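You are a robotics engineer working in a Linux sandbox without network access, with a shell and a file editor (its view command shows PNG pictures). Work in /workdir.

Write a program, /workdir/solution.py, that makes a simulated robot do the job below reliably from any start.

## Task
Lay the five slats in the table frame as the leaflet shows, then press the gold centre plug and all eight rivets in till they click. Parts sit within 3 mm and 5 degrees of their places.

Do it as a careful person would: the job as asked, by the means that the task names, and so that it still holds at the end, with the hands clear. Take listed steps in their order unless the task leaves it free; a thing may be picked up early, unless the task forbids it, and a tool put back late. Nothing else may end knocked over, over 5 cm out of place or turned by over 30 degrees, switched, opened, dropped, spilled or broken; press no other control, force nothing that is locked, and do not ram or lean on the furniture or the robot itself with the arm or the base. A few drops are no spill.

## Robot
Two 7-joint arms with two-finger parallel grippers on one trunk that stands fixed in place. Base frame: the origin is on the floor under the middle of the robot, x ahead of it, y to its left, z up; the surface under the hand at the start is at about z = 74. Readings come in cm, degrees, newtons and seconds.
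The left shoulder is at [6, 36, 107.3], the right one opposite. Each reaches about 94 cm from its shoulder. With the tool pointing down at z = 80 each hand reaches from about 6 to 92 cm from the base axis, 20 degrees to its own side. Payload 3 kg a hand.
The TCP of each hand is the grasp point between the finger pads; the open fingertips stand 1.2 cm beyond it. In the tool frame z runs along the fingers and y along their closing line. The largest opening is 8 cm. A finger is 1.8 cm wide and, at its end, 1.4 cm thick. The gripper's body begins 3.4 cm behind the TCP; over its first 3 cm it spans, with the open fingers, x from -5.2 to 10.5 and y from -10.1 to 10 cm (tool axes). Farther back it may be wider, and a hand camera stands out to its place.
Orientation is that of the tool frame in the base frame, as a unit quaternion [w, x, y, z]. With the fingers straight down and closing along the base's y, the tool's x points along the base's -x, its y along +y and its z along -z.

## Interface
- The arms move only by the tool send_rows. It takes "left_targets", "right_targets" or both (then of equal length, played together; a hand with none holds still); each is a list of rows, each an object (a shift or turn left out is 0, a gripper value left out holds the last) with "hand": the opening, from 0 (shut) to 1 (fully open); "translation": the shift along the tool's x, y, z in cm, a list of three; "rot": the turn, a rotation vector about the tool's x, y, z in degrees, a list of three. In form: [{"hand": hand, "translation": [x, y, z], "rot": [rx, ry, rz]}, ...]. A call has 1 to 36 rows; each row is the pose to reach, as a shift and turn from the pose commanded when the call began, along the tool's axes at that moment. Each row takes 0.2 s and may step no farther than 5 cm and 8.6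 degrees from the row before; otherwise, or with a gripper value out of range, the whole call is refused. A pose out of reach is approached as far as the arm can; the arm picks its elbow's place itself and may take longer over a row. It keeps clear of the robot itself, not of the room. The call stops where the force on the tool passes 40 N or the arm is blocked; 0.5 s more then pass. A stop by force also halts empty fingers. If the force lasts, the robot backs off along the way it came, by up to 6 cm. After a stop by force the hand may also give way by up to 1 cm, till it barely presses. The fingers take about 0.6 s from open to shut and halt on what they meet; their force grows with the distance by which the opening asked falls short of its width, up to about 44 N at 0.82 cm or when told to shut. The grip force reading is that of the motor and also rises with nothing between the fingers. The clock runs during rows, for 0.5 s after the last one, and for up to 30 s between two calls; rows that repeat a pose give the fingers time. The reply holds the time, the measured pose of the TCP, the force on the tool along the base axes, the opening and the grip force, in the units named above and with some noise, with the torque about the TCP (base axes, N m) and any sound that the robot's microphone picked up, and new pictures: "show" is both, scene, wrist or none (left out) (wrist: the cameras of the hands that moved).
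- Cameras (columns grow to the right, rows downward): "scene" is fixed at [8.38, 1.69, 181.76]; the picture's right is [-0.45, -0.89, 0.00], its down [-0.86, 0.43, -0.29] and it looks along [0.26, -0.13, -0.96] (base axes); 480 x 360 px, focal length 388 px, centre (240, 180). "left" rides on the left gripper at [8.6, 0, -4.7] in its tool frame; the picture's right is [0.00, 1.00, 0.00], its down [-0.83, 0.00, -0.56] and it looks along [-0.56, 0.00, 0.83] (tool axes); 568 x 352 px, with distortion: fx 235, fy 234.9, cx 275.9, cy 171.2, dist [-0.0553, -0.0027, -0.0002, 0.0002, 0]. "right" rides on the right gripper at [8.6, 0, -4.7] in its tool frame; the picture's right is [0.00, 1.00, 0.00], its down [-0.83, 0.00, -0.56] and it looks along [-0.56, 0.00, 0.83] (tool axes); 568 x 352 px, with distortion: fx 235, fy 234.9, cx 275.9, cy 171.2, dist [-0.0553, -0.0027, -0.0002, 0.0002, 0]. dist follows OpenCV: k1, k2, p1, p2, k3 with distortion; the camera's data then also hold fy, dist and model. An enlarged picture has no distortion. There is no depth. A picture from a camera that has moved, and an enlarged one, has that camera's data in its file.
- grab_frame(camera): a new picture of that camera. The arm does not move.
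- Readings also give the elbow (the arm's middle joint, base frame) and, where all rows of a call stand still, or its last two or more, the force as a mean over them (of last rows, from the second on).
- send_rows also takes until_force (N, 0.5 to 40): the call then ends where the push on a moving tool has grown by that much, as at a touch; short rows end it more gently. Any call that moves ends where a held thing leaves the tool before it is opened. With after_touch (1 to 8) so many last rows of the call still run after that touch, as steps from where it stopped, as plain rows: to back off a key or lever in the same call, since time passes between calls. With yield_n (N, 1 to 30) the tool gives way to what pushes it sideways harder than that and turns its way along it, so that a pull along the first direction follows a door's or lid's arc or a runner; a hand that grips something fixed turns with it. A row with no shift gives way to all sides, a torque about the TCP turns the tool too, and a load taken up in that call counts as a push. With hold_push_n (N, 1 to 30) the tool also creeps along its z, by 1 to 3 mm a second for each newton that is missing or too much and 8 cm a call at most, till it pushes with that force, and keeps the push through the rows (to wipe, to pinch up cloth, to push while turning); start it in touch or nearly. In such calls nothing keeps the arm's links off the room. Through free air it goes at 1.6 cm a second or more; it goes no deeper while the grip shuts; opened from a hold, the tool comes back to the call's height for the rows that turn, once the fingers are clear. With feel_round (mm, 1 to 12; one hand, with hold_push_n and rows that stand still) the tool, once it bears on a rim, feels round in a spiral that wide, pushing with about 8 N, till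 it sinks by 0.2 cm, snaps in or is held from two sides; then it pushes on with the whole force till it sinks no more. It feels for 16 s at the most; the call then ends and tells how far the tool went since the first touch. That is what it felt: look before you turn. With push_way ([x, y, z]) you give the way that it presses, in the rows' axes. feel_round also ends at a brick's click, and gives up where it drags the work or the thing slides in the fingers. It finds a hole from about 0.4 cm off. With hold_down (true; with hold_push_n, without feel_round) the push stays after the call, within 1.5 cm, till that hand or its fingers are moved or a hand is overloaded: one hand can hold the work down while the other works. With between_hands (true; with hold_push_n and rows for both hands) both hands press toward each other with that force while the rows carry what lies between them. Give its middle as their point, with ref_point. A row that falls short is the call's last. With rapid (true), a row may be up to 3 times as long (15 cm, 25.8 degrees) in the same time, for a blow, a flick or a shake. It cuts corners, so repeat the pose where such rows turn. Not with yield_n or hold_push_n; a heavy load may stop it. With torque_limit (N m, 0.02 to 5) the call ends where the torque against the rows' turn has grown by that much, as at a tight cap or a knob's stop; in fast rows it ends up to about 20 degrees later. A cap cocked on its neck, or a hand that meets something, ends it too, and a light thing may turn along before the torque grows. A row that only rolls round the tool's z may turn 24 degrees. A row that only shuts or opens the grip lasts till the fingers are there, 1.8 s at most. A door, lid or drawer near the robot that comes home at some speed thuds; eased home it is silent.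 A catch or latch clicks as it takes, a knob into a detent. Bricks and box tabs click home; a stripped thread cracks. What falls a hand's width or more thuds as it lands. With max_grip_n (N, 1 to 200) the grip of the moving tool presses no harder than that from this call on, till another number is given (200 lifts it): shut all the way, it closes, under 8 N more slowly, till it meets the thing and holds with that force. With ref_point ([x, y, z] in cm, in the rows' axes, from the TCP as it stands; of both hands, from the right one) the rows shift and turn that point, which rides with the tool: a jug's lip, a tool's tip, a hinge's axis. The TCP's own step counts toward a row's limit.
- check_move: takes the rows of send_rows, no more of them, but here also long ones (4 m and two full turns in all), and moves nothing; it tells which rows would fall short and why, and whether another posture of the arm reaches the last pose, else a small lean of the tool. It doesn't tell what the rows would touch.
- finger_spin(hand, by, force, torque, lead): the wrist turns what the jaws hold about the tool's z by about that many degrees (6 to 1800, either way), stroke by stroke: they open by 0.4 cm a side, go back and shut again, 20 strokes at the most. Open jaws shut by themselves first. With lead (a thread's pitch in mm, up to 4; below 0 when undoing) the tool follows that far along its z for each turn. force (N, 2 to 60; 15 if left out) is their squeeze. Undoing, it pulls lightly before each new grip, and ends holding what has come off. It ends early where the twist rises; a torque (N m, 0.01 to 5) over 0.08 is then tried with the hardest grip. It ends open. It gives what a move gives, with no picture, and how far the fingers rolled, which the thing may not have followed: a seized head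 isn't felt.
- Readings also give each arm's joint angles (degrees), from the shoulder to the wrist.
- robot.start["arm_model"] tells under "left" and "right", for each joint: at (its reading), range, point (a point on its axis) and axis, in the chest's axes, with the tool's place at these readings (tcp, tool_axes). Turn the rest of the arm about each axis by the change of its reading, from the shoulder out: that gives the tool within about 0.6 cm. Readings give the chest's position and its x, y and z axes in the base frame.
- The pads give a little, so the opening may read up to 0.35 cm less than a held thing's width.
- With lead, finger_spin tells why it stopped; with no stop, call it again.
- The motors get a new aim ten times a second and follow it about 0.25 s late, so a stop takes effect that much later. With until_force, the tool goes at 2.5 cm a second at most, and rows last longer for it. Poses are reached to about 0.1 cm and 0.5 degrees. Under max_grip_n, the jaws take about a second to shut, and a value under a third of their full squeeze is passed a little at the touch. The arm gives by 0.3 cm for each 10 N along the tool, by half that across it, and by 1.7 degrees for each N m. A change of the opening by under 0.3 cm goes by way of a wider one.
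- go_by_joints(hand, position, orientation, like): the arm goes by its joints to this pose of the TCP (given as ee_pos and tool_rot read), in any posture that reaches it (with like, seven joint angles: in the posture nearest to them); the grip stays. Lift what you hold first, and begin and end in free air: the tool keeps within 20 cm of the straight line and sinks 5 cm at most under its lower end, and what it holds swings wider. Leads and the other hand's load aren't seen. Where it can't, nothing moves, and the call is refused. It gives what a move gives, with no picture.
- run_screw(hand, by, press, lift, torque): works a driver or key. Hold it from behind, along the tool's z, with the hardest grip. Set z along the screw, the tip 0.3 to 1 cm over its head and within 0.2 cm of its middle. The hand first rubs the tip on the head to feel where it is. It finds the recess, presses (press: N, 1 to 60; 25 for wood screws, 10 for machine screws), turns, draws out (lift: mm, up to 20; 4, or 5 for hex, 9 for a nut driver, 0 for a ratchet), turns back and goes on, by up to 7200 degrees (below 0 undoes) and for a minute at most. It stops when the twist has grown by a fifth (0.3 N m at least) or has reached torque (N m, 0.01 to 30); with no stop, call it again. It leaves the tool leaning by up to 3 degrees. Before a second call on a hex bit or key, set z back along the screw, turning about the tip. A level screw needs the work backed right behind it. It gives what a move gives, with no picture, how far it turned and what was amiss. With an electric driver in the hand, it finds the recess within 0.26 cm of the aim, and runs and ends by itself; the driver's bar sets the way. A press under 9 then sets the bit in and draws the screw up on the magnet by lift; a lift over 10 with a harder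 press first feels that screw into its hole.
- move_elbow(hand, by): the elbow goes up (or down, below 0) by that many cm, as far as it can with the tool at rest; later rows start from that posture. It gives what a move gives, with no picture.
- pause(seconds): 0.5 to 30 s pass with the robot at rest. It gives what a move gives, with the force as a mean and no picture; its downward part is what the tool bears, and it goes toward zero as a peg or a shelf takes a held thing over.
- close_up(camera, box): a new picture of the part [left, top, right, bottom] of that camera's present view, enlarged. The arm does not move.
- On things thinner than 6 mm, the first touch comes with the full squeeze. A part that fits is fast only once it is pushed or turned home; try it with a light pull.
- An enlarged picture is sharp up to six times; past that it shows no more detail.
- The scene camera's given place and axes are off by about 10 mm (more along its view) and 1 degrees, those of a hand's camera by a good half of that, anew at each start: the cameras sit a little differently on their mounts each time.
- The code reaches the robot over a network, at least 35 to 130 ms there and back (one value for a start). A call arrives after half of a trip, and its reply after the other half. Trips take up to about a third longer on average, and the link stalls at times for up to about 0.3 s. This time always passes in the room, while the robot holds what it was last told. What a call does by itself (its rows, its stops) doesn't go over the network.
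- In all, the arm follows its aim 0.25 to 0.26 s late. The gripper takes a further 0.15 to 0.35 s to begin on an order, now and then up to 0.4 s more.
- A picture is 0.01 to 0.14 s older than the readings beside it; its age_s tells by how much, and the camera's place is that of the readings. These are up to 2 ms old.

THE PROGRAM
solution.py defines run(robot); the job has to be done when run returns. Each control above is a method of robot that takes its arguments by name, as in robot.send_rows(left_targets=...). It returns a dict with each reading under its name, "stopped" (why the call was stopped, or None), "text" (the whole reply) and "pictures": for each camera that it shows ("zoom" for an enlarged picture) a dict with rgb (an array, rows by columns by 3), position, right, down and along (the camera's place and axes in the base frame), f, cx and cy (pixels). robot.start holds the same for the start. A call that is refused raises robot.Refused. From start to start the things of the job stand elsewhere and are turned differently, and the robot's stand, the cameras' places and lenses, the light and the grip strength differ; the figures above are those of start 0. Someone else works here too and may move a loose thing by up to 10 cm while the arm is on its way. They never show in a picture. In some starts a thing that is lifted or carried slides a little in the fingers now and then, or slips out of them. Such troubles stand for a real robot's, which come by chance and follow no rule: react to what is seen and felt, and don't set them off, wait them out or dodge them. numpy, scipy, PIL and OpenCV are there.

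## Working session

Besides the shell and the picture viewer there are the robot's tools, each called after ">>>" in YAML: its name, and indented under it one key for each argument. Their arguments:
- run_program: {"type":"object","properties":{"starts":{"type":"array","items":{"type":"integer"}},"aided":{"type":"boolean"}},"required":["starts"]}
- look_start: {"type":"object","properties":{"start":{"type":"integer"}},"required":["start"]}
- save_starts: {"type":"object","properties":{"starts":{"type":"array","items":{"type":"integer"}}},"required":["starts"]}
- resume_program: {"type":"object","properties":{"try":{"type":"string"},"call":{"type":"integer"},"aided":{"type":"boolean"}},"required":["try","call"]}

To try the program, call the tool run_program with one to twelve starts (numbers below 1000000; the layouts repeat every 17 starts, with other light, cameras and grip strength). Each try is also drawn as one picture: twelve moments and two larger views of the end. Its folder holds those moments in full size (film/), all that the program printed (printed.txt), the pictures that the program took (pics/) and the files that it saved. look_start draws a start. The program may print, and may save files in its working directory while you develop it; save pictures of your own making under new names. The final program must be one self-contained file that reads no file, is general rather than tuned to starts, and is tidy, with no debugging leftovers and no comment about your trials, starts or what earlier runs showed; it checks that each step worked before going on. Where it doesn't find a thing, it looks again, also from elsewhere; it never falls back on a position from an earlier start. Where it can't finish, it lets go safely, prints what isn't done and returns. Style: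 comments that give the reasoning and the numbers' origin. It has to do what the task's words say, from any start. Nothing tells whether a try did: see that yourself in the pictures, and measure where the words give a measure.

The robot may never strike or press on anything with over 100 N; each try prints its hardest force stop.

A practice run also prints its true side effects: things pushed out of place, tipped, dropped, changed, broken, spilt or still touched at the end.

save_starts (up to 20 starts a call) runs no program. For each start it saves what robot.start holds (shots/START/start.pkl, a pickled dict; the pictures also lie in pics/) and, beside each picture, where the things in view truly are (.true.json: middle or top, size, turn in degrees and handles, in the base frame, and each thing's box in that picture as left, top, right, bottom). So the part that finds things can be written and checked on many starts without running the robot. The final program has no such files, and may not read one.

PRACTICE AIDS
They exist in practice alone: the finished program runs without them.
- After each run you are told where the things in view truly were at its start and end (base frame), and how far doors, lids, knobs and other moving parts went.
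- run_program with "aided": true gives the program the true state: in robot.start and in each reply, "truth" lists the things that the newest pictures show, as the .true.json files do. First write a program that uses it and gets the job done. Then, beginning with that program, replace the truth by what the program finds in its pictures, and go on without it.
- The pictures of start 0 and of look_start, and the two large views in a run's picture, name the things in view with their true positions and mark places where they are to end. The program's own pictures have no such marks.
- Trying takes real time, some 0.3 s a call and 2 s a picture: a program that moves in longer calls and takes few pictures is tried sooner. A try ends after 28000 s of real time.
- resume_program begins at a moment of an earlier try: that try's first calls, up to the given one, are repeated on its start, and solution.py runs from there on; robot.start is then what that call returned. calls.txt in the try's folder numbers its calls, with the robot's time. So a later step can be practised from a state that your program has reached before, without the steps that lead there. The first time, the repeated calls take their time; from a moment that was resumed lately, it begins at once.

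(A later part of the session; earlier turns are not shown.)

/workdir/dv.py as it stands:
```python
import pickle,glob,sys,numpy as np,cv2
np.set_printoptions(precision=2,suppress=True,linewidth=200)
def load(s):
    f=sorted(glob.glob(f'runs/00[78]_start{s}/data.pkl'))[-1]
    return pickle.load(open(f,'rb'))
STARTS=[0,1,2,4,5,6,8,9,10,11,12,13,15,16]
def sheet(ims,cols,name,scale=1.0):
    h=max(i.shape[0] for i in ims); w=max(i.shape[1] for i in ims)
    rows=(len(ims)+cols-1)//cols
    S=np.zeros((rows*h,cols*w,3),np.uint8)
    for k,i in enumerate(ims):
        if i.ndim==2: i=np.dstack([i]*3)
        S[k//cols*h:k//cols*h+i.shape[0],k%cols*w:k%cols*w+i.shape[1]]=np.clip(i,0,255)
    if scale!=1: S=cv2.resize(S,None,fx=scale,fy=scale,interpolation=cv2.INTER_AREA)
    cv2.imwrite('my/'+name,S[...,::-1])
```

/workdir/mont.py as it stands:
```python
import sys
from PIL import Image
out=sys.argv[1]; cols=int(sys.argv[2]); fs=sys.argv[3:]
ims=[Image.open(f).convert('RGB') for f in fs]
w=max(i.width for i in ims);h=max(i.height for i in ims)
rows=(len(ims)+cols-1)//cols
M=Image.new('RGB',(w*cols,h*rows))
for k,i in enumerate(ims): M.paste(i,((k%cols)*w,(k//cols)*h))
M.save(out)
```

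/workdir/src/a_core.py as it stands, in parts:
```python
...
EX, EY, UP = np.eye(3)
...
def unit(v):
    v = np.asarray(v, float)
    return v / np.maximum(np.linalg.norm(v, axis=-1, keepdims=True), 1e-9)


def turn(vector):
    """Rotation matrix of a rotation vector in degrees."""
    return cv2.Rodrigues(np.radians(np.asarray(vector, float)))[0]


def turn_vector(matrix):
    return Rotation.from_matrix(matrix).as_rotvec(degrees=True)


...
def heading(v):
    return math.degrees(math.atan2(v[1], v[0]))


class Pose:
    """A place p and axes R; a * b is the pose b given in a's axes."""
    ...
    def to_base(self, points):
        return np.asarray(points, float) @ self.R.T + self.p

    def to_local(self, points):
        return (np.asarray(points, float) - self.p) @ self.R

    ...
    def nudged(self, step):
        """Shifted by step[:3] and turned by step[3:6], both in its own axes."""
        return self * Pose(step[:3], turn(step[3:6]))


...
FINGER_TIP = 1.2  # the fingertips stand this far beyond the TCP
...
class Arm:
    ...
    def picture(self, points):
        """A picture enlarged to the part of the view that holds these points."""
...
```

View /workdir/my/a.png

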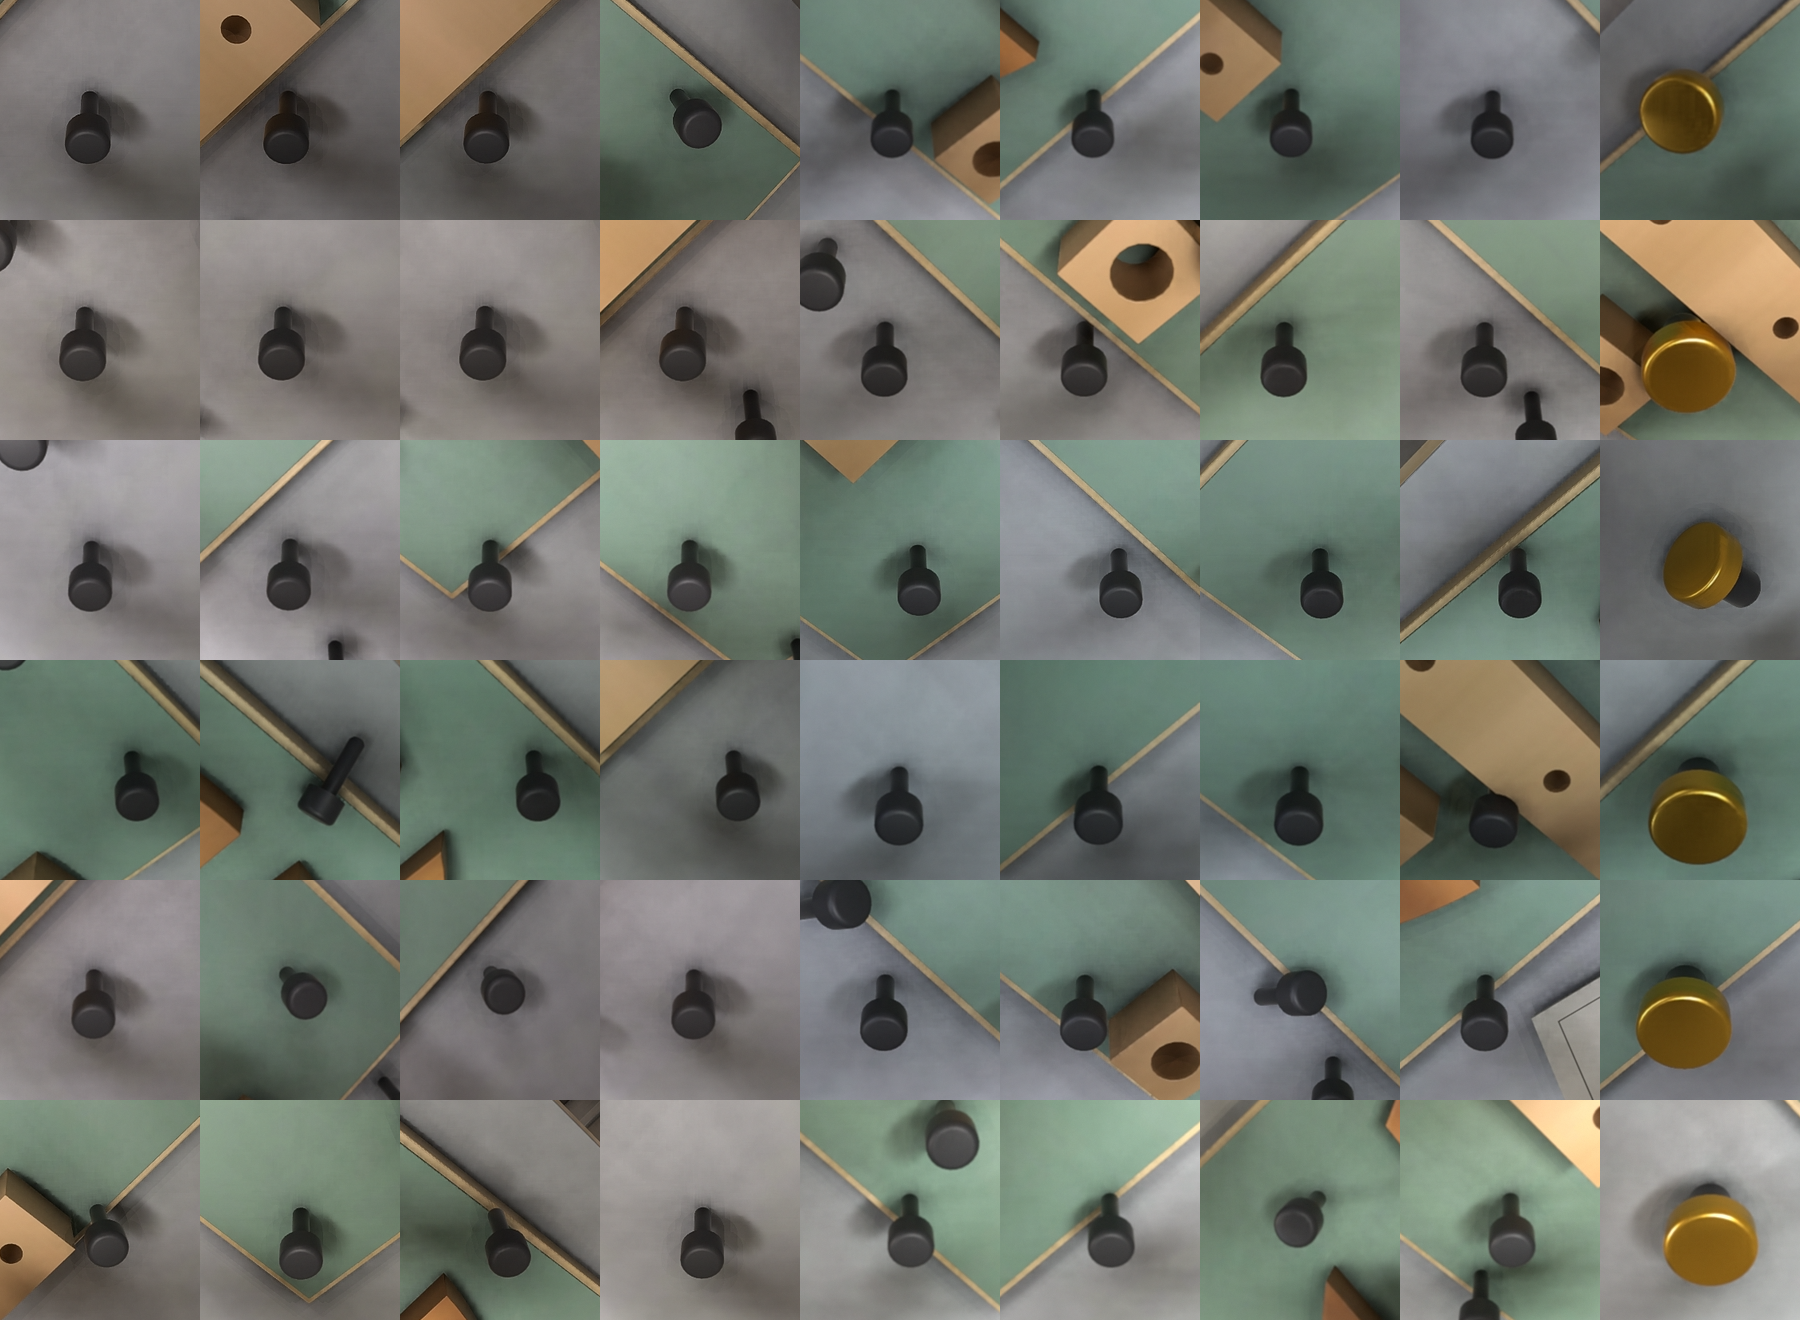

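```bash
cd /workdir/runs/004_start15 && python3 ../../mont.py ../../my/a.png 3 hold0.png hold1.png hold3.png hold5.png hold6.png hold7.png over5.png over6.png in6.png done5.png done7.png laid4.png && cat solution.py | tail -70
```

```text
    @property
    def R(s): return s.meas()[1]
    def log(s,tag=''):
        r=s.last;g=lambda k:r[s.side+'_'+k]
        ex={k:v for k,v in r.items() if not k.startswith(('left_','right_','chest')) and k not in('t','text','pictures','truth','stopped') and 'joints allow' not in k}
        extra=[l for l in r['text'].split('\n') if not l.startswith(('left','right','chest','t:'))]
        print(f"{r['t']:6.1f} {s.side[0]} {tag:10s}",g('ee_pos'),'F',g('wrist_force'),'M',g('moment'),'gap',g('finger_gap'),g('grip_force'),'el',g('elbow'),'q',g('joint angles'),extra or '')
    def rows(s,rows,tag='',**kw):
        s.last=s.r.send_rows(**{s.side+'_targets':rows},**kw); s.log(tag); return s.last
    def go(s,p=None,R=None,hand=None,step=4.0,astep=8,hold=0,tag='',**kw):
        p0,R0=s.meas()
        d=np.zeros(3) if p is None else R0.T@(np.array(p,float)-p0); rv=np.zeros(3) if R is None else Rot.from_matrix(R0.T@R).as_rotvec(degrees=True)
        n=max(1,int(math.ceil(max(np.linalg.norm(d)/step,np.linalg.norm(rv)/astep))))
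        assert n+hold<=36
        rows=[{'translation':list(d*min(1,(i+1)/n)),'rot':list(rv*min(1,(i+1)/n))} for i in range(n+hold)]
        if hand is not None:
            for r in rows:r['hand']=hand
        return s.rows(rows,tag,**kw)
    def by(s,d,**kw): return s.go(s.p+np.array(d,float),None,**kw)
    def fine(s,p,R,**kw):
        s.go(p,R,hold=1,**kw); s.go(p,R,hold=1,tag='fine')
def save(pic,name):
    Image.fromarray(pic['rgb']).save(name+'.png'); pickle.dump(pic,open(name+'.pkl','wb'))
CAMP=np.array([8.6,0,-4.7]); CAMA=np.array([-0.5616,0,0.8274])
def look_pose(target,dist,R):
    return np.array(target,float)-R@(CAMP+CAMA*dist)
def zoom(arm,name,k=2.0,c=(275.9,171.2),cam=None):
    w,h=284/k,176/k
    r=arm.r.close_up(camera=cam or arm.side,box=[max(0,c[0]-w),max(0,c[1]-h),min(568,c[0]+w),min(352,c[1]+h)]); z=r['pictures']['zoom']
    z['tcp'],z['R']=arm.meas(); z['truth']=r.get('truth'); save(z,name); return z
def tr(z,key):
    for t in z['truth'] or []:
        if key in t['name']: print('    T',t['name'],t['centre'],t['yaw'],t['tilt'])
def run(robot):
    L=Arm(robot,'left');R=Arm(robot,'right')
    F=np.array([46,-3.])
    n=0
    for A,y0,dy in [(L,17.2,0),(L,24.2,5.5),(R,-23.2,-5.5),(L,31.2,11),(R,-30.2,-11)]:
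        if A is R: L.go([46,25,95],DOWN)
        else: R.go([46,-30,95],DOWN)
        A.fine([46,y0,82],DOWN,hand=0.65)
        A.go([46,y0,76.8],DOWN,hold=1,until_force=8,tag='down')
        A.go(hand=0,hold=4,tag='shut')
        A.by([0,0,8],tag='lift'); zoom(A,'hold%d'%n,1.5,(276,235))
        A.fine([46,F[1]+dy,82.5],DOWN)
        A.by([0,0,-2.8],step=0.3,until_force=5,tag='lay')
        A.go(hold=2,tag='rest')
        A.go(hand=4.15/8,hold=4,tag='open')
        A.by([0,0,2],step=0.5,tag='up')
        A.by([0,0,8],tag='up',hand=1)
        z=zoom(A,'laid%d'%n,1.5); tr(z,'slat'); tr(z,'frame'); n+=1
    L.go([46,25,95],DOWN)
    for A,p,h,d in [(R,[61.7,-34.7,75.1],(0,0),2.8),(R,[42.8,-43.9,75.1],(5.2,-5.5),1.4),(R,[62.4,-23.8,75.1],(5.2,-11),1.4)]:
        p=np.array(p)
        A.go(p+[0,0,14],DOWN,hand=(d+1.5)/8)
        A.fine(p+[0,0,5.5],DOWN)
        A.go(p+[0,0,2.1+1.2],DOWN,hold=1,until_force=5,tag='down')
        zoom(A,'pre%d'%n,3,(276,280))
        A.go(hand=0,hold=5,tag='shut')
        A.by([0,0,9],tag='lift'); z=zoom(A,'hold%d'%n,3,(276,280)); tr(z,'plug');tr(z,'rivet')
        A.go([F[0]+h[0],F[1]+h[1],88],DOWN)
        A.fine([F[0]+h[0],F[1]+h[1],79.9+3.3+0.4],DOWN)
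        z=zoom(A,'over%d'%n,3,(276,260)); tr(z,'plug');tr(z,'rivet')
        for k in range(16):
            r=A.by([0,0,-0.5 if k<3 else -0.15],hold=2,tag='in')
            if r['right_wrist_force'][2]>32 or r['stopped']: break
        z=zoom(A,'in%d'%n,3,(276,260)); tr(z,'plug');tr(z,'rivet')
        A.go(hand=(d+1)/8,hold=4,tag='open')
        A.by([0,0,6],tag='up')
        z=zoom(A,'done%d'%n,3,(276,200)); tr(z,'plug');tr(z,'rivet');tr(z,'slat'); tr(z,'frame'); n+=1
```

View /workdir/my/a.png

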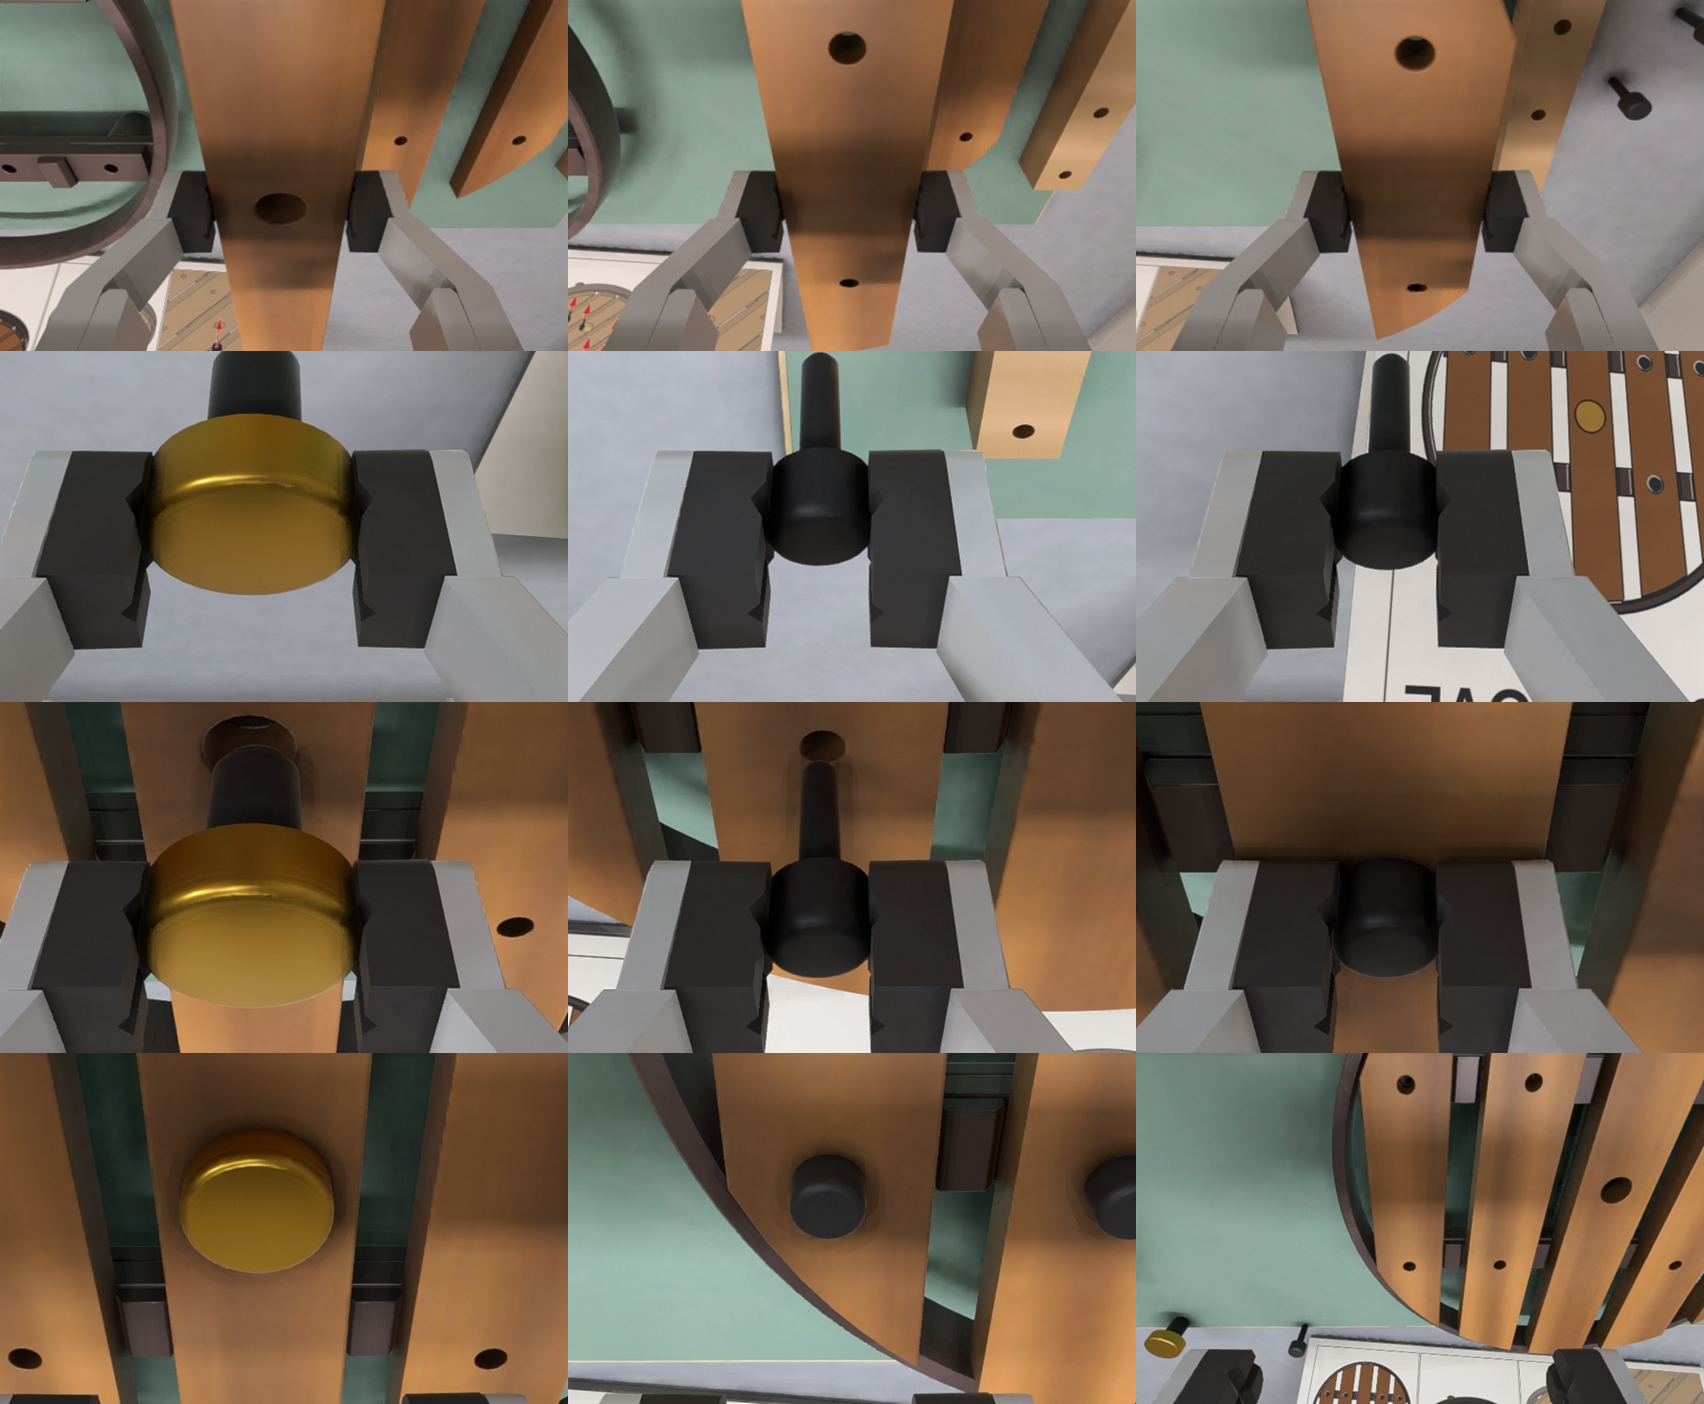

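```bash
cd /workdir && cat > src/b_vision.py <<'EOF'


# ---------------------------------------------------------------- pictures

def box(low, high):
    """The eight corners of a box."""
    return np.array(np.meshgrid(*zip(low, high)), float).reshape(3, -1).T


def around(point, reach):
    return box(point - np.multiply(reach, 1.0), point + np.multiply(reach, 1.0))


def circle(radius, z, middle=(0, 0), count=36):
    a = np.linspace(0, 2 * np.pi, count, endpoint=False)
    return np.c_[middle[0] + radius * np.cos(a), middle[1] + radius * np.sin(a), np.full(count, z)]


def finger_solids(gap):
    """Both fingers in the tool frame: each a straight tip and a link slanting out."""
    tip = box([-0.9, gap / 2, -FINGER_TIP], [0.9, gap / 2 + 1.4, FINGER_TIP])
    link = np.r_[box([-1.0, gap / 2 + 0.9, -1.4], [1.0, gap / 2 + 1.8, -0.7]),
                 box([-1.2, gap / 2 + 1.2, -6.0], [1.2, gap / 2 + 5.5, -3.4])]
    return [solid * [1, side, 1] for solid in (tip, link) for side in (1, -1)]


# Colour mixes that are high on one material and low on what lies round it.
DARK = (-1 / 3, -1 / 3, -1 / 3)
PALE = (1 / 3, 1 / 3, 1 / 3)
WOOD = (1.0, 0.0, -1.0)
BROWN = (1.0, -1.0, 0.0)
GOLD = (0.0, 1.0, -2.0)


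class View:
    """One undistorted picture of a hand camera and the pose it was taken from."""

    def __init__(self, arm, picture):
        self.arm, self.tool = arm, arm.pose
        self.f = float(picture["f"])
        self.centre = np.array([picture["cx"], picture["cy"]]) - 0.5  # pixels' middles
        self.raw = picture["rgb"].astype(np.float32)
        self.free = np.ones(self.raw.shape[:2], np.uint8)
        for solid in finger_solids(arm.gap):
            self.hide(self.tool.to_base(solid))

    @property
    def camera(self):
        return self.tool * self.arm.mount

    @property
    def rgb(self):
        return self.raw * self.arm.white_balance

    def project(self, points, camera=None):
        seen = (camera or self.camera).to_local(points)
        return self.centre + self.f * seen[..., :2] / np.maximum(seen[..., 2:], 0.5)

    def scale(self, point):
        """Pixels to the cm at this point."""
        return self.f / np.maximum(self.camera.to_local(point)[..., 2], 0.5)

    def hide(self, points):
        """Marks what a convex thing covers as telling nothing."""
        hull = cv2.convexHull(self.project(points).astype(np.int32))
        cv2.fillConvexPoly(self.free, hull, 0)
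        cv2.polylines(self.free, [hull], True, 0, 5)

    def sees(self, pixels):
        return sample(self.free, pixels) > 0


def sample(image, pixels):
    """Image values at a list or a grid of pixels; zero outside the image."""
    grid = pixels.astype(np.float32).reshape(len(pixels), -1, 2)
    return cv2.remap(image, grid, None, cv2.INTER_LINEAR).reshape(pixels.shape[:-1] + image.shape[2:])


def ground_grid(low, high, z, cell):
    """Points of a level plane: rows along x, columns along y."""
    x, y = np.meshgrid(np.arange(low[0], high[0], cell), np.arange(low[1], high[1], cell),
                       indexing="ij")
    return np.dstack([x, y, np.full(x.shape, z)])


# ---------------------------------------------------------------- fitting shapes to edges

class Shape:
    """A convex piece of a thing, with the colour mix that is higher inside it.

    Solid pieces merge into one silhouette; the others are marks such as holes.
    """

    def __init__(self, mix, corners, solid=True, spacing=0.15):
        self.mix, self.corners, self.solid, self.spacing = mix, corners, solid, spacing


def outline(view, pose, shapes):
    """Points on the shapes' outlines as this view shows them.

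    Returns the points in the thing's own axes, the outward direction of each
    in the picture, and the number of the shape that it belongs to.
    """
    hulls, found = [], []
    for shape in shapes:
        pixels = view.project(pose.to_base(shape.corners)).astype(np.float32)
        order = cv2.convexHull(pixels, returnPoints=False)[:, 0]
        hulls.append(pixels[order])
        loop = np.r_[order, order[0]]
        way = np.r_[0, np.cumsum(np.linalg.norm(np.diff(shape.corners[loop], axis=0), axis=1))]
        count = max(12, int(way[-1] / shape.spacing))
        at = (np.arange(count) + 0.5) * way[-1] / count
        points = np.column_stack([np.interp(at, way, c) for c in shape.corners[loop].T])
        along = unit(np.diff(pixels[loop], axis=0))[np.searchsorted(way, at) - 1]
        found.append((points, along[:, ::-1] * [1, -1]))
    cover = np.zeros(view.free.shape, np.uint8)
    for shape, hull in zip(shapes, hulls):
        if shape.solid:
            cv2.fillConvexPoly(cover, np.round(hull * 16).astype(np.int32), 1, shift=4)
    result = []
    for number, (points, outward) in enumerate(found):
        pixels = view.project(pose.to_base(points))
        keep = view.sees(pixels + 2 * outward) & view.sees(pixels - 2 * outward)
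        if shapes[number].solid:
            keep &= sample(cover, pixels + 2.5 * outward) == 0
        result.append((points[keep], outward[keep], np.full(keep.sum(), number)))
    return [np.concatenate(column) for column in zip(*result)]


class Edges:
    """For each outline point, the edge that the picture has within reach of it."""

    def __init__(self, view, pose, shapes, reach):
        self.view = view
        self.points, self.outward, self.shape = outline(view, pose, shapes)
        self.pixels = view.project(pose.to_base(self.points))
        self.scale = view.scale(pose.to_base(self.points))
        self.found = np.zeros(len(self.points), bool)
        if not len(self.points):
            return
        span = max(reach * float(np.median(self.scale)), 2.0)
        blur = max(0.7, span / 8)
        stride = blur / 2
        steps = np.arange(-math.ceil(span / stride) - 1, math.ceil(span / stride) + 2) * stride
        lines = self.pixels[:, None] + steps[:, None] * self.outward[:, None]
        colours = sample(cv2.GaussianBlur(view.rgb, (0, 0), blur), lines)
        mixes = np.array([shape.mix for shape in shapes])[self.shape]
        fall = -np.gradient(np.einsum("nsc,nc->ns", colours, mixes), stride, axis=1)
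        fall *= ndimage.minimum_filter1d(view.sees(lines), 3, axis=1)
        peak = (fall[:, 1:-1] > fall[:, :-2]) & (fall[:, 1:-1] >= fall[:, 2:])
        nearness = np.exp(-(steps[1:-1] / span) ** 2)
        rows, best = np.arange(len(fall)), (peak * fall[:, 1:-1] * nearness).argmax(1) + 1
        before, top, after = (fall[rows, best + k] for k in (-1, 0, 1))
        bend = np.minimum(before - 2 * top + after, -1e-6)
        offset = steps[best] + stride * np.clip((before - after) / (2 * bend), -1, 1)
        self.pixels = self.pixels + offset[:, None] * self.outward
        # The step across the edge, as a share of the brightness there; the lens
        # adds about a pixel of blur. Grain alone stays under 0.1.
        contrast = top * 2.5 * math.hypot(blur, 1.0) / (colours[rows, best].mean(1) + 10)
        self.found = peak[rows, best - 1] & (contrast > 0.12)

    def misses(self, pose, camera=None):
        """How far, in cm, each found edge lies from the outline at this pose."""
        pixels = self.view.project(pose.to_base(self.points), camera)
        return (((pixels - self.pixels) * self.outward).sum(1) / self.scale)[self.found]


def solve(misses, leeway, offset, reach):
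    """The change of the unknowns that makes the misses small, heedless of strays.

    leeway is how far each unknown may plausibly be from its first guess, and
    offset how far it has gone from there already.
    """
    size = np.asarray(leeway, float)
    first = misses(0 * size)
    slopes = np.column_stack([(misses(row) - first) * 1e3 for row in np.diag(size) * 1e-3])
    gone = np.divide(offset, size, out=np.zeros(len(size)), where=size > 0)
    step, noise = np.zeros(len(size)), reach
    for _ in range(8):
        left = first + slopes @ step
        # Neighbouring points share their errors, so ten count as one.
        weights = 0.1 / noise**2 / (1 + (left / noise) ** 2) ** 2
        step = -np.linalg.solve(slopes.T * weights @ slopes + np.eye(len(size)),
                                slopes.T * weights @ first + gone)
        noise = max(0.7 * noise, reach / 4)
    return step * size


def reaches(first, last=0.1):
    """Search distances, narrowing from the first guess's error to the fit's own."""
    return np.geomspace(first, last, max(3, int(2 + 2 * math.log2(first / last))))


class Fit:
    """A thing's pose fitted to its edges in some views, and how well they agree."""

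    def __init__(self, views, pose, shapes, leeway, reach):
        offset = np.zeros(6)
        for distance in reaches(reach):
            edges = [Edges(view, pose, shapes, distance) for view in views]
            step = solve(lambda x: np.concatenate([e.misses(pose.nudged(x)) for e in edges]),
                         leeway, offset, distance)
            pose, offset = pose.nudged(step), offset + step
        self.pose = pose
        hits = []
        for e in edges:
            hit = e.found.copy()
            hit[e.found] = np.abs(e.misses(pose)) < np.maximum(0.05, 0.8 / e.scale[e.found])
            hits.append(hit)
        self.hits, self.shape = np.concatenate(hits), np.concatenate([e.shape for e in edges])
        self.edges = edges

    def share(self, numbers=None):
        """The share of the outline (of these shapes) that lies on an edge."""
        hits = self.hits if numbers is None else self.hits[np.isin(self.shape, numbers)]
        return hits.sum() / max(len(hits), 10)
EOF
cat > off.py <<'EOF'
"""offline harness: fake arms on saved views"""
from dv import *
import glob as _g
src=''.join(open(f).read() for f in sorted(_g.glob('src/[a-d]_*.py')))
exec(compile(src,'src','exec'),globals())
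class FakeArm:
    def __init__(s,side,mount):
        s.side=side; s.mount=mount; s.white_balance=np.ones(3,np.float32); s.sign=1 if side=='left' else -1
def views_of(d):
    arms={}; out=[]
    for v in d['views']:
        a=arms.setdefault(v['side'],FakeArm(v['side'],Pose(v['mp'],v['mR'])))
        a.pose=Pose(v['p'],v['R']); a.gap=v['gap']
        w=View(a,v['pic']); w.tag=v['tag']; w.truth=v['truth']; out.append(w)
    return arms,out
def truth(d,key): return [t for t in d['truth'] if key in t['name']]
def draw(view,items,k=1,edges=None,mask=False):
    im=np.clip(view.raw,0,255).astype(np.uint8).copy()
    if mask: im[view.free==0]//=2
    im=cv2.resize(im,None,fx=k,fy=k,interpolation=cv2.INTER_CUBIC)
    for pose,shapes in items:
        P,N,S=outline(view,pose,shapes); u=(view.project(pose.to_base(P))+.5)*k-.5
        for a in u: cv2.circle(im,(int(round(a[0])),int(round(a[1]))),0,(0,255,255),-1)
    if edges is not None:
        for a in (edges.pixels[edges.found]+.5)*k-.5: cv2.circle(im,(int(round(a[0])),int(round(a[1]))),0,(255,0,0),-1)
    return im
EOF
cat > t1.py <<'EOF'
from off import *
d=load(15); arms,V=views_of(d)
for v in d['views'][:3]:
    p=v['pic']; print(v['R'].T@np.c_[p['right'],p['down'],p['along']]-v['mR'], p['f'],p['cx'],p['cy'])
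F=Pose([46,-3,78.5])
holes=[Shape(DARK,circle(.77,0),False)]+[Shape(DARK,circle(.353,0,(x,y)),False) for x in(-5.2,5.2) for y in(-11,-5.5,5.5,11)]
sol=[Shape(BROWN,box([x-1.1,-12.9,-1.5],[x+1.1,12.9,0]),spacing=.5) for x in(-5.2,5.2)]+[Shape(BROWN,box([-5,-1.6,-1.5],[5,1.6,0]),spacing=.5),Shape(BROWN,np.r_[circle(15,.6,count=96),circle(15,-2.4,count=96)],False,.5)]
ims=[draw(v,[(F,holes+sol)],mask=True) for v in V[:6]]
sheet(ims,3,'a.png')
EOF
python3 t1.py
```

```text
[[ 0.  0. -0.]
 [ 0.  0. -0.]
 [ 0. -0. -0.]] 207.9 301.5 184.1
[[ 0.  0. -0.]
 [ 0.  0.  0.]
 [ 0. -0. -0.]] 505.8 284.1 181.2
[[ 0.  0. -0.]
 [-0.  0.  0.]
 [-0. -0. -0.]] 272.8 310.9 225.7
```

View /workdir/my/a.png

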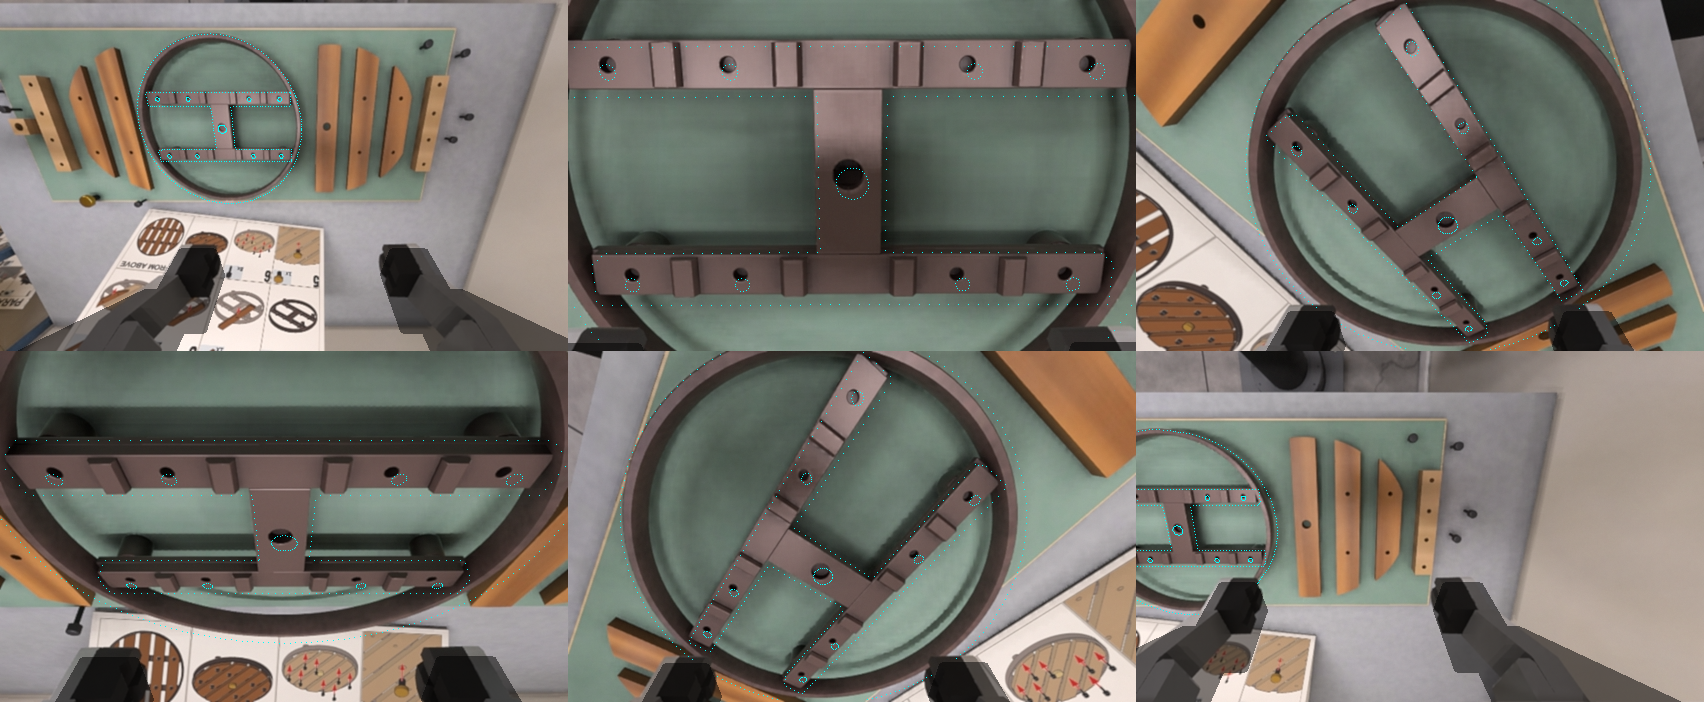

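```bash
cd /workdir && cat > t2.py <<'EOF'
from off import *
import time
holes=[Shape(DARK,circle(.77,0),False,.1)]+[Shape(DARK,circle(.353,0,(x,y)),False,.1) for x in(-5.2,5.2) for y in(-11,-5.5,5.5,11)]
sol=[Shape(BROWN,box([x-1.1,-12.9,-1.5],[x+1.1,12.9,0]),spacing=.5) for x in(-5.2,5.2)]+[Shape(BROWN,box([-5,-1.6,-1.5],[5,1.6,0]),spacing=.5),Shape(BROWN,np.r_[circle(15,.6,count=96),circle(15,-2.4,count=96)],False,.5)]
def calibrate(arm,views,frame):
    offset=np.zeros(12); leeway=[2,2,1,0,0,5, 1,1,1,1,1,1]
    for dist in reaches(2.0):
        shapes=holes if dist<.25 else holes+sol if dist<.6 else sol
        edges=[Edges(v,frame,shapes,dist) for v in views]
        step=solve(lambda x:np.concatenate([e.misses(frame.nudged(x[:6]),e.view.tool*arm.mount.nudged(x[6:])) for e in edges]),leeway,offset,dist)
        frame=frame.nudged(step[:6]); arm.mount=arm.mount.nudged(step[6:]); offset+=step
    m=np.concatenate([e.misses(frame) for e in edges])
    return frame,offset,np.median(abs(m)),len(m),np.median(m)
if __name__=='__main__':
  rng=np.random.default_rng(0); res={}
  for s in STARTS:
    d=load(s); arms,V=views_of(d); c=np.array(truth(d,'frame')[0]['centre']); c[2]=78.5
    for side,a in arms.items():
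        t=time.time()
        F,off,m,n,b=calibrate(a,[v for v in V if v.arm is a and v.tag=='cal'],Pose(c+rng.normal(0,.6,3)*[1,1,0],turn(UP*rng.normal(0,2))))
        print(s,side[0],'dF',(F.p-c).round(3),'yaw %.2f'%heading(F.R[:,0]),off[6:],'res %.4f'%m,n,'bias %.3f t %.1f'%(b,time.time()-t))
        res[s,side]=(a.mount.p,a.mount.R,F.p,F.R)
  pickle.dump(res,open('my/cal.pkl','wb'))
EOF
python3 t2.py
```

```text
0 l dF [-0.02  0.03 -0.02] yaw -0.04 [ 0.56  0.23  0.11 -0.27 -0.42  0.18] res 0.0188 896 bias -0.011 t 0.6
0 r dF [0.03 0.04 0.02] yaw -0.05 [ 0.31  0.33 -0.94 -0.57  0.12  0.25] res 0.0236 896 bias 0.008 t 0.7
1 l dF [ 0.02  0.06 -0.04] yaw -0.07 [ 0.57  0.37  0.53 -0.32 -0.03 -0.19] res 0.0177 895 bias -0.006 t 0.7
1 r dF [ 0.01  0.03 -0.03] yaw 0.08 [ 0.31 -0.03  0.4  -0.    0.77  0.53] res 0.0182 896 bias 0.003 t 0.6
2 l dF [-0.01  0.02  0.07] yaw 0.04 [ 0.32 -0.14  0.56  0.04  0.42  0.04] res 0.0182 895 bias -0.004 t 0.6
2 r dF [-0.02 -0.03  0.03] yaw 0.09 [-0.09  0.07 -0.7   0.07 -0.1  -0.24] res 0.0173 895 bias -0.013 t 0.6
4 l dF [-0.01 -0.   -0.  ] yaw -0.02 [-0.02 -0.19 -0.67 -0.03 -0.05 -0.14] res 0.0178 896 bias -0.007 t 0.5
4 r dF [ 0.02  0.04 -0.06] yaw -0.06 [-0.34  0.22  0.58 -0.06  0.17 -0.41] res 0.0235 896 bias 0.009 t 0.5
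5 l dF [-0.    0.01  0.09] yaw 0.06 [ 0.16  0.54 -0.76 -0.18 -0.24  0.69] res 0.0201 894 bias -0.007 t 0.5
5 r dF [ 0.01  0.02 -0.04] yaw -0.12 [ 0.19  0.08  0.32 -0.05 -0.23 -0.06] res 0.0208 896 bias 0.004 t 0.5
6 l dF [-0.01  0.03  0.01] yaw -0.33 [ 0.39  0.08 -0.41 -0.    0.01  0.08] res 0.0199 896 bias 0.002 t 0.5
6 r dF [-0.02  0.01  0.02] yaw -0.03 [-0.57 -0.19 -0.94 -0.05 -0.36  0.05] res 0.0195 896 bias -0.005 t 0.6
8 l dF [-0.   -0.02 -0.02] yaw -0.09 [0.54 0.28 1.2  0.11 0.28 0.2 ] res 0.0182 893 bias 0.006 t 0.7
8 r dF [ 0.01 -0.02  0.01] yaw 0.26 [-0.16 -0.03  1.1  -0.3  -0.05 -0.19] res 0.0173 896 bias -0.000 t 0.7
9 l dF [ 0.01  0.03 -0.05] yaw -0.07 [-1.3   0.24 -0.5  -0.5   0.53 -0.12] res 0.0218 896 bias 0.004 t 0.6
9 r dF [0.   0.03 0.05] yaw -0.13 [ 0.17 -0.16  1.19  0.06 -0.33 -0.27] res 0.0194 896 bias 0.004 t 0.6
10 l dF [-0.02  0.05 -0.02] yaw 0.07 [ 0.4  -0.24 -0.77  0.32  0.65 -0.18] res 0.0171 896 bias -0.002 t 0.6
10 r dF [-0.02  0.03 -0.02] yaw 0.26 [ 0.06 -0.11  0.48  0.61 -0.42  0.52] res 0.0175 895 bias -0.005 t 0.5
11 l dF [-0.02  0.03  0.07] yaw -0.14 [-0.07 -0.11 -0.81 -0.58  0.04 -0.23] res 0.0213 896 bias 0.010 t 0.5
11 r dF [ 0.01  0.02 -0.03] yaw 0.23 [-0.02 -0.8  -0.35 -0.11 -0.26  0.27] res 0.0213 896 bias 0.009 t 0.5
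12 l dF [-0.01  0.04 -0.01] yaw -0.06 [ 0.57  0.15  0.92  0.41 -0.02  0.36] res 0.0160 896 bias -0.001 t 0.7
12 r dF [-0.01  0.    0.04] yaw -0.11 [ 0.04 -0.55  1.62 -0.1  -0.46  0.63] res 0.0178 896 bias -0.002 t 0.6
13 l dF [ 0.    0.02 -0.05] yaw 0.02 [ 0.53 -0.46  0.2  -0.07 -0.37  0.01] res 0.0257 896 bias 0.017 t 0.6
13 r dF [-0.  0. -0.] yaw -0.09 [ 0.05 -0.06 -0.9   0.42  0.59 -0.03] res 0.0219 896 bias 0.005 t 0.5
15 l dF [-0.01 -0.02 -0.01] yaw -0.28 [ 0.24  0.42 -0.44 -0.06 -0.1   0.3 ] res 0.0189 896 bias 0.006 t 0.5
15 r dF [-0.04 -0.02 -0.06] yaw -0.11 [ 0.3   0.08  0.68 -0.16  0.57 -0.14] res 0.0202 896 bias 0.003 t 0.5
16 l dF [ 0.    0.02 -0.03] yaw 0.08 [-0.27 -0.26 -1.43  0.31  0.24 -0.05] res 0.0174 896 bias 0.004 t 0.7
16 r dF [0.01 0.01 0.02] yaw 0.25 [-0.16  0.08  0.2   0.27 -0.14  0.43] res 0.0182 895 bias 0.004 t 0.6
```

```bash
cd /workdir && cat > t3.py <<'EOF'
from t2 import *
cal=pickle.load(open('my/cal.pkl','rb'))
ims=[]
for s in [6,13]:
    d=load(s); arms,V=views_of(d)
    a=arms['left']; c=cal[s,'left']; a.mount=Pose(*c[:2]); F=Pose(*c[2:])
    for v in V:
        if v.arm is a and v.tag=='cal':
            e=Edges(v,F,holes,.1); im=draw(v,[(F,holes)],k=4,edges=e)
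            for h in range(9):
                u=((v.project(F.to_base(holes[h].corners.mean(0)))+.5)*4).astype(int)
                ims.append(cv2.getRectSubPix(im,(170,170),(float(u[0]),float(u[1]))))
sheet(ims,9,'a.png')
print(d['start']['left_tool_rot'],d['views'][2]['R'],d['views'][2]['pic']['right'])
EOF
python3 t3.py
```

```text
[0.0, 0.0, 1.0, 0.0] [[-0.58 -0.82 -0.05]
 [-0.81  0.58 -0.08]
 [ 0.09 -0.   -1.  ]] [-0.82  0.58  0.  ]
```

View /workdir/my/a.png

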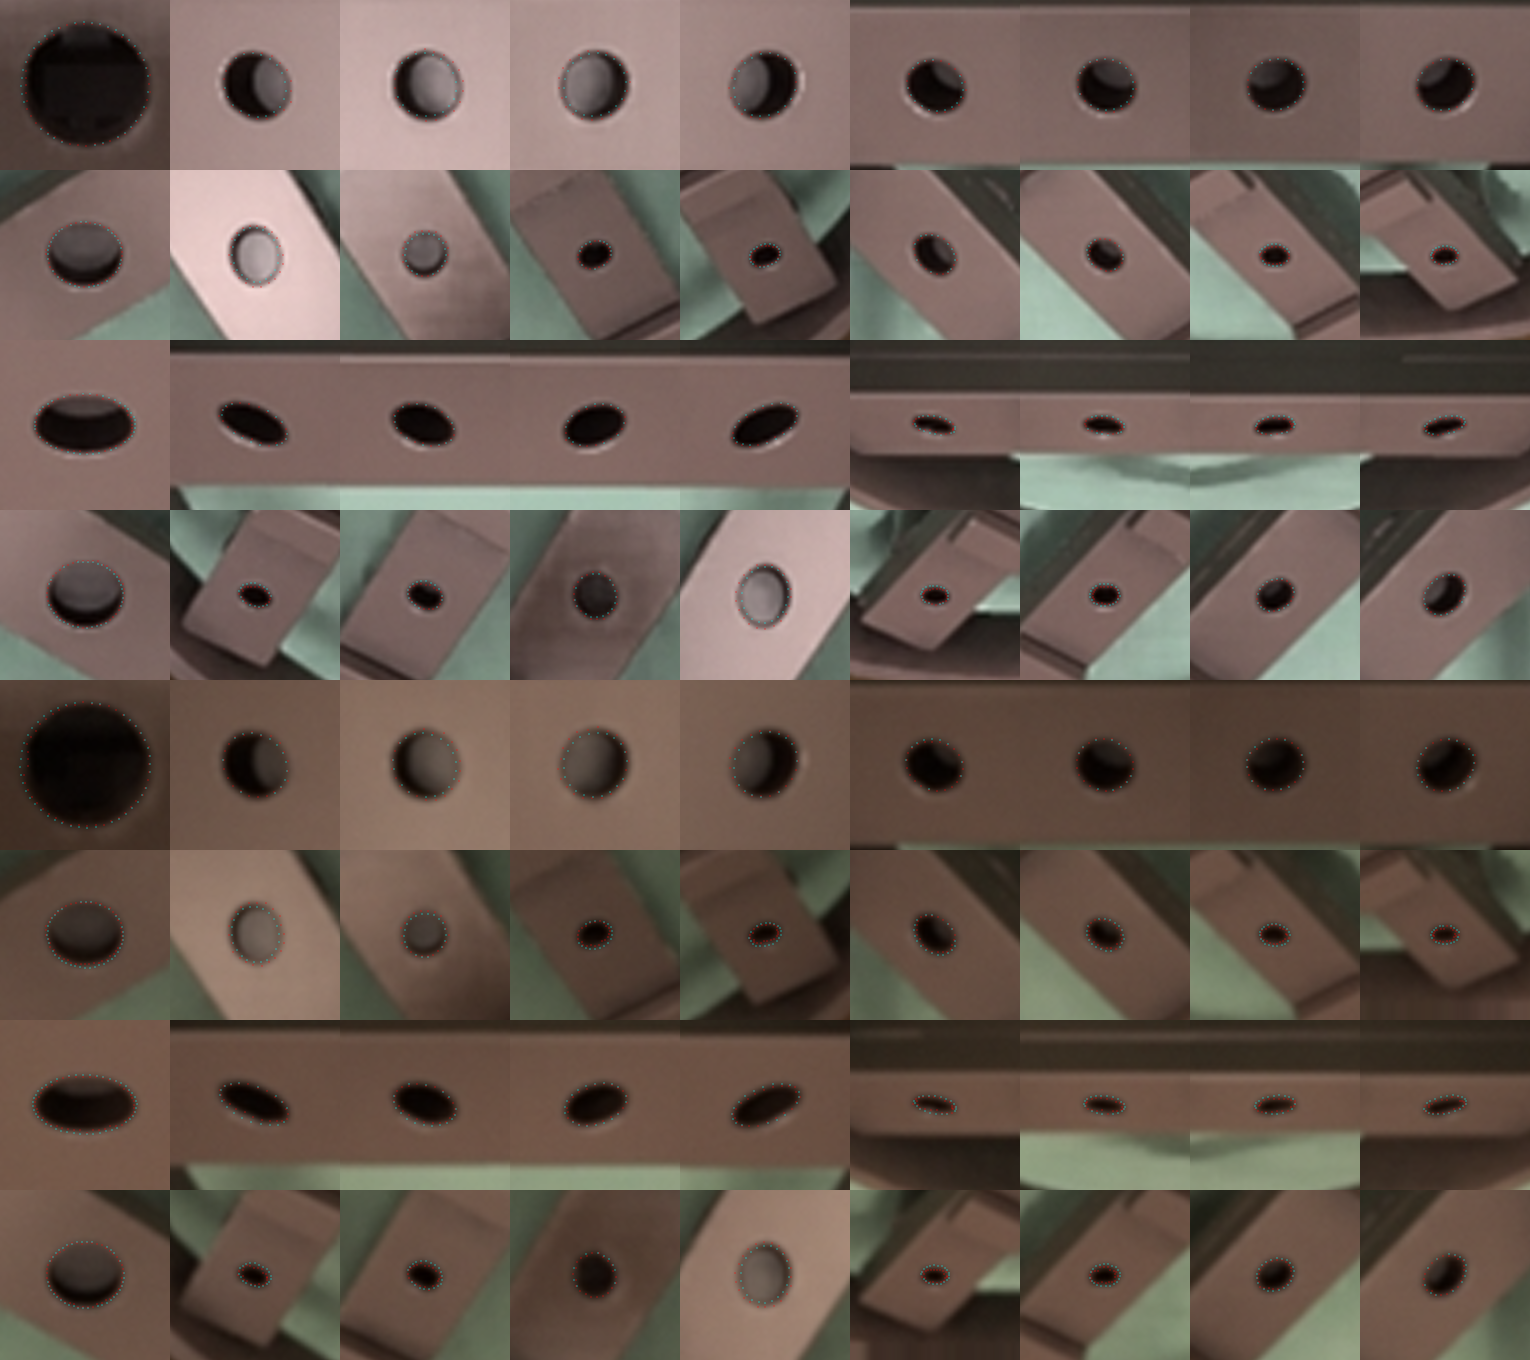

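```bash
cd /workdir && cat > t4.py <<'EOF'
from t2 import *
np.set_printoptions(precision=6)
d=load(6)
for v in d['views'][1:6]:
    p=v['pic']; A=np.c_[p['right'],p['down'],p['along']]
    print(Rotation.from_matrix(v['R']).as_quat(), p['right'], p['position'], v['p'], turn_vector(Rotation.from_matrix(v['mR'].T@v['R'].T@A).as_matrix()), p['f'],p['cx'],p['cy'],p['age_s'])
EOF
python3 t4.py
```

```text
[ 0.        0.984753  0.       -0.173956] [-0.0015  1.      0.0008] [ 49.9   -2.95 101.71] [56.41 -2.85 94.29] [-0.056338 -0.013104  0.00821 ] 505.8 285.0 180.1 0.032
[-0.461083  0.886159 -0.019003 -0.042008] [-0.8193  0.5733  0.0059] [ 49.75 -11.87  97.71] [54.44 -5.13 92.19] [ 0.03219  -0.012994  0.052896] 271.2 313.4 225.0 0.02
[0.001999 0.984751 0.       0.173956] [0.0013 1.     0.0024] [39.01 -2.94 90.83] [48.76 -2.86 89.32] [-0.034452  0.098194  0.066548] 350.5 284.4 194.6 0.041
[ 0.459214  0.887413  0.018008 -0.036017] [0.816  0.5782 0.    ] [49.85  5.73 97.57] [54.61 -0.85 92.14] [ 0.013671 -0.004054  0.076698] 274.5 254.9 226.8 0.026
[ 0.        0.984751  0.001999 -0.173956] [0.0001 1.     0.0039] [ 44.76  23.92 112.02] [ 51.23  24.03 104.62] [ 0.086896 -0.072725  0.043804] 221.9 211.9 163.1 0.023
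```

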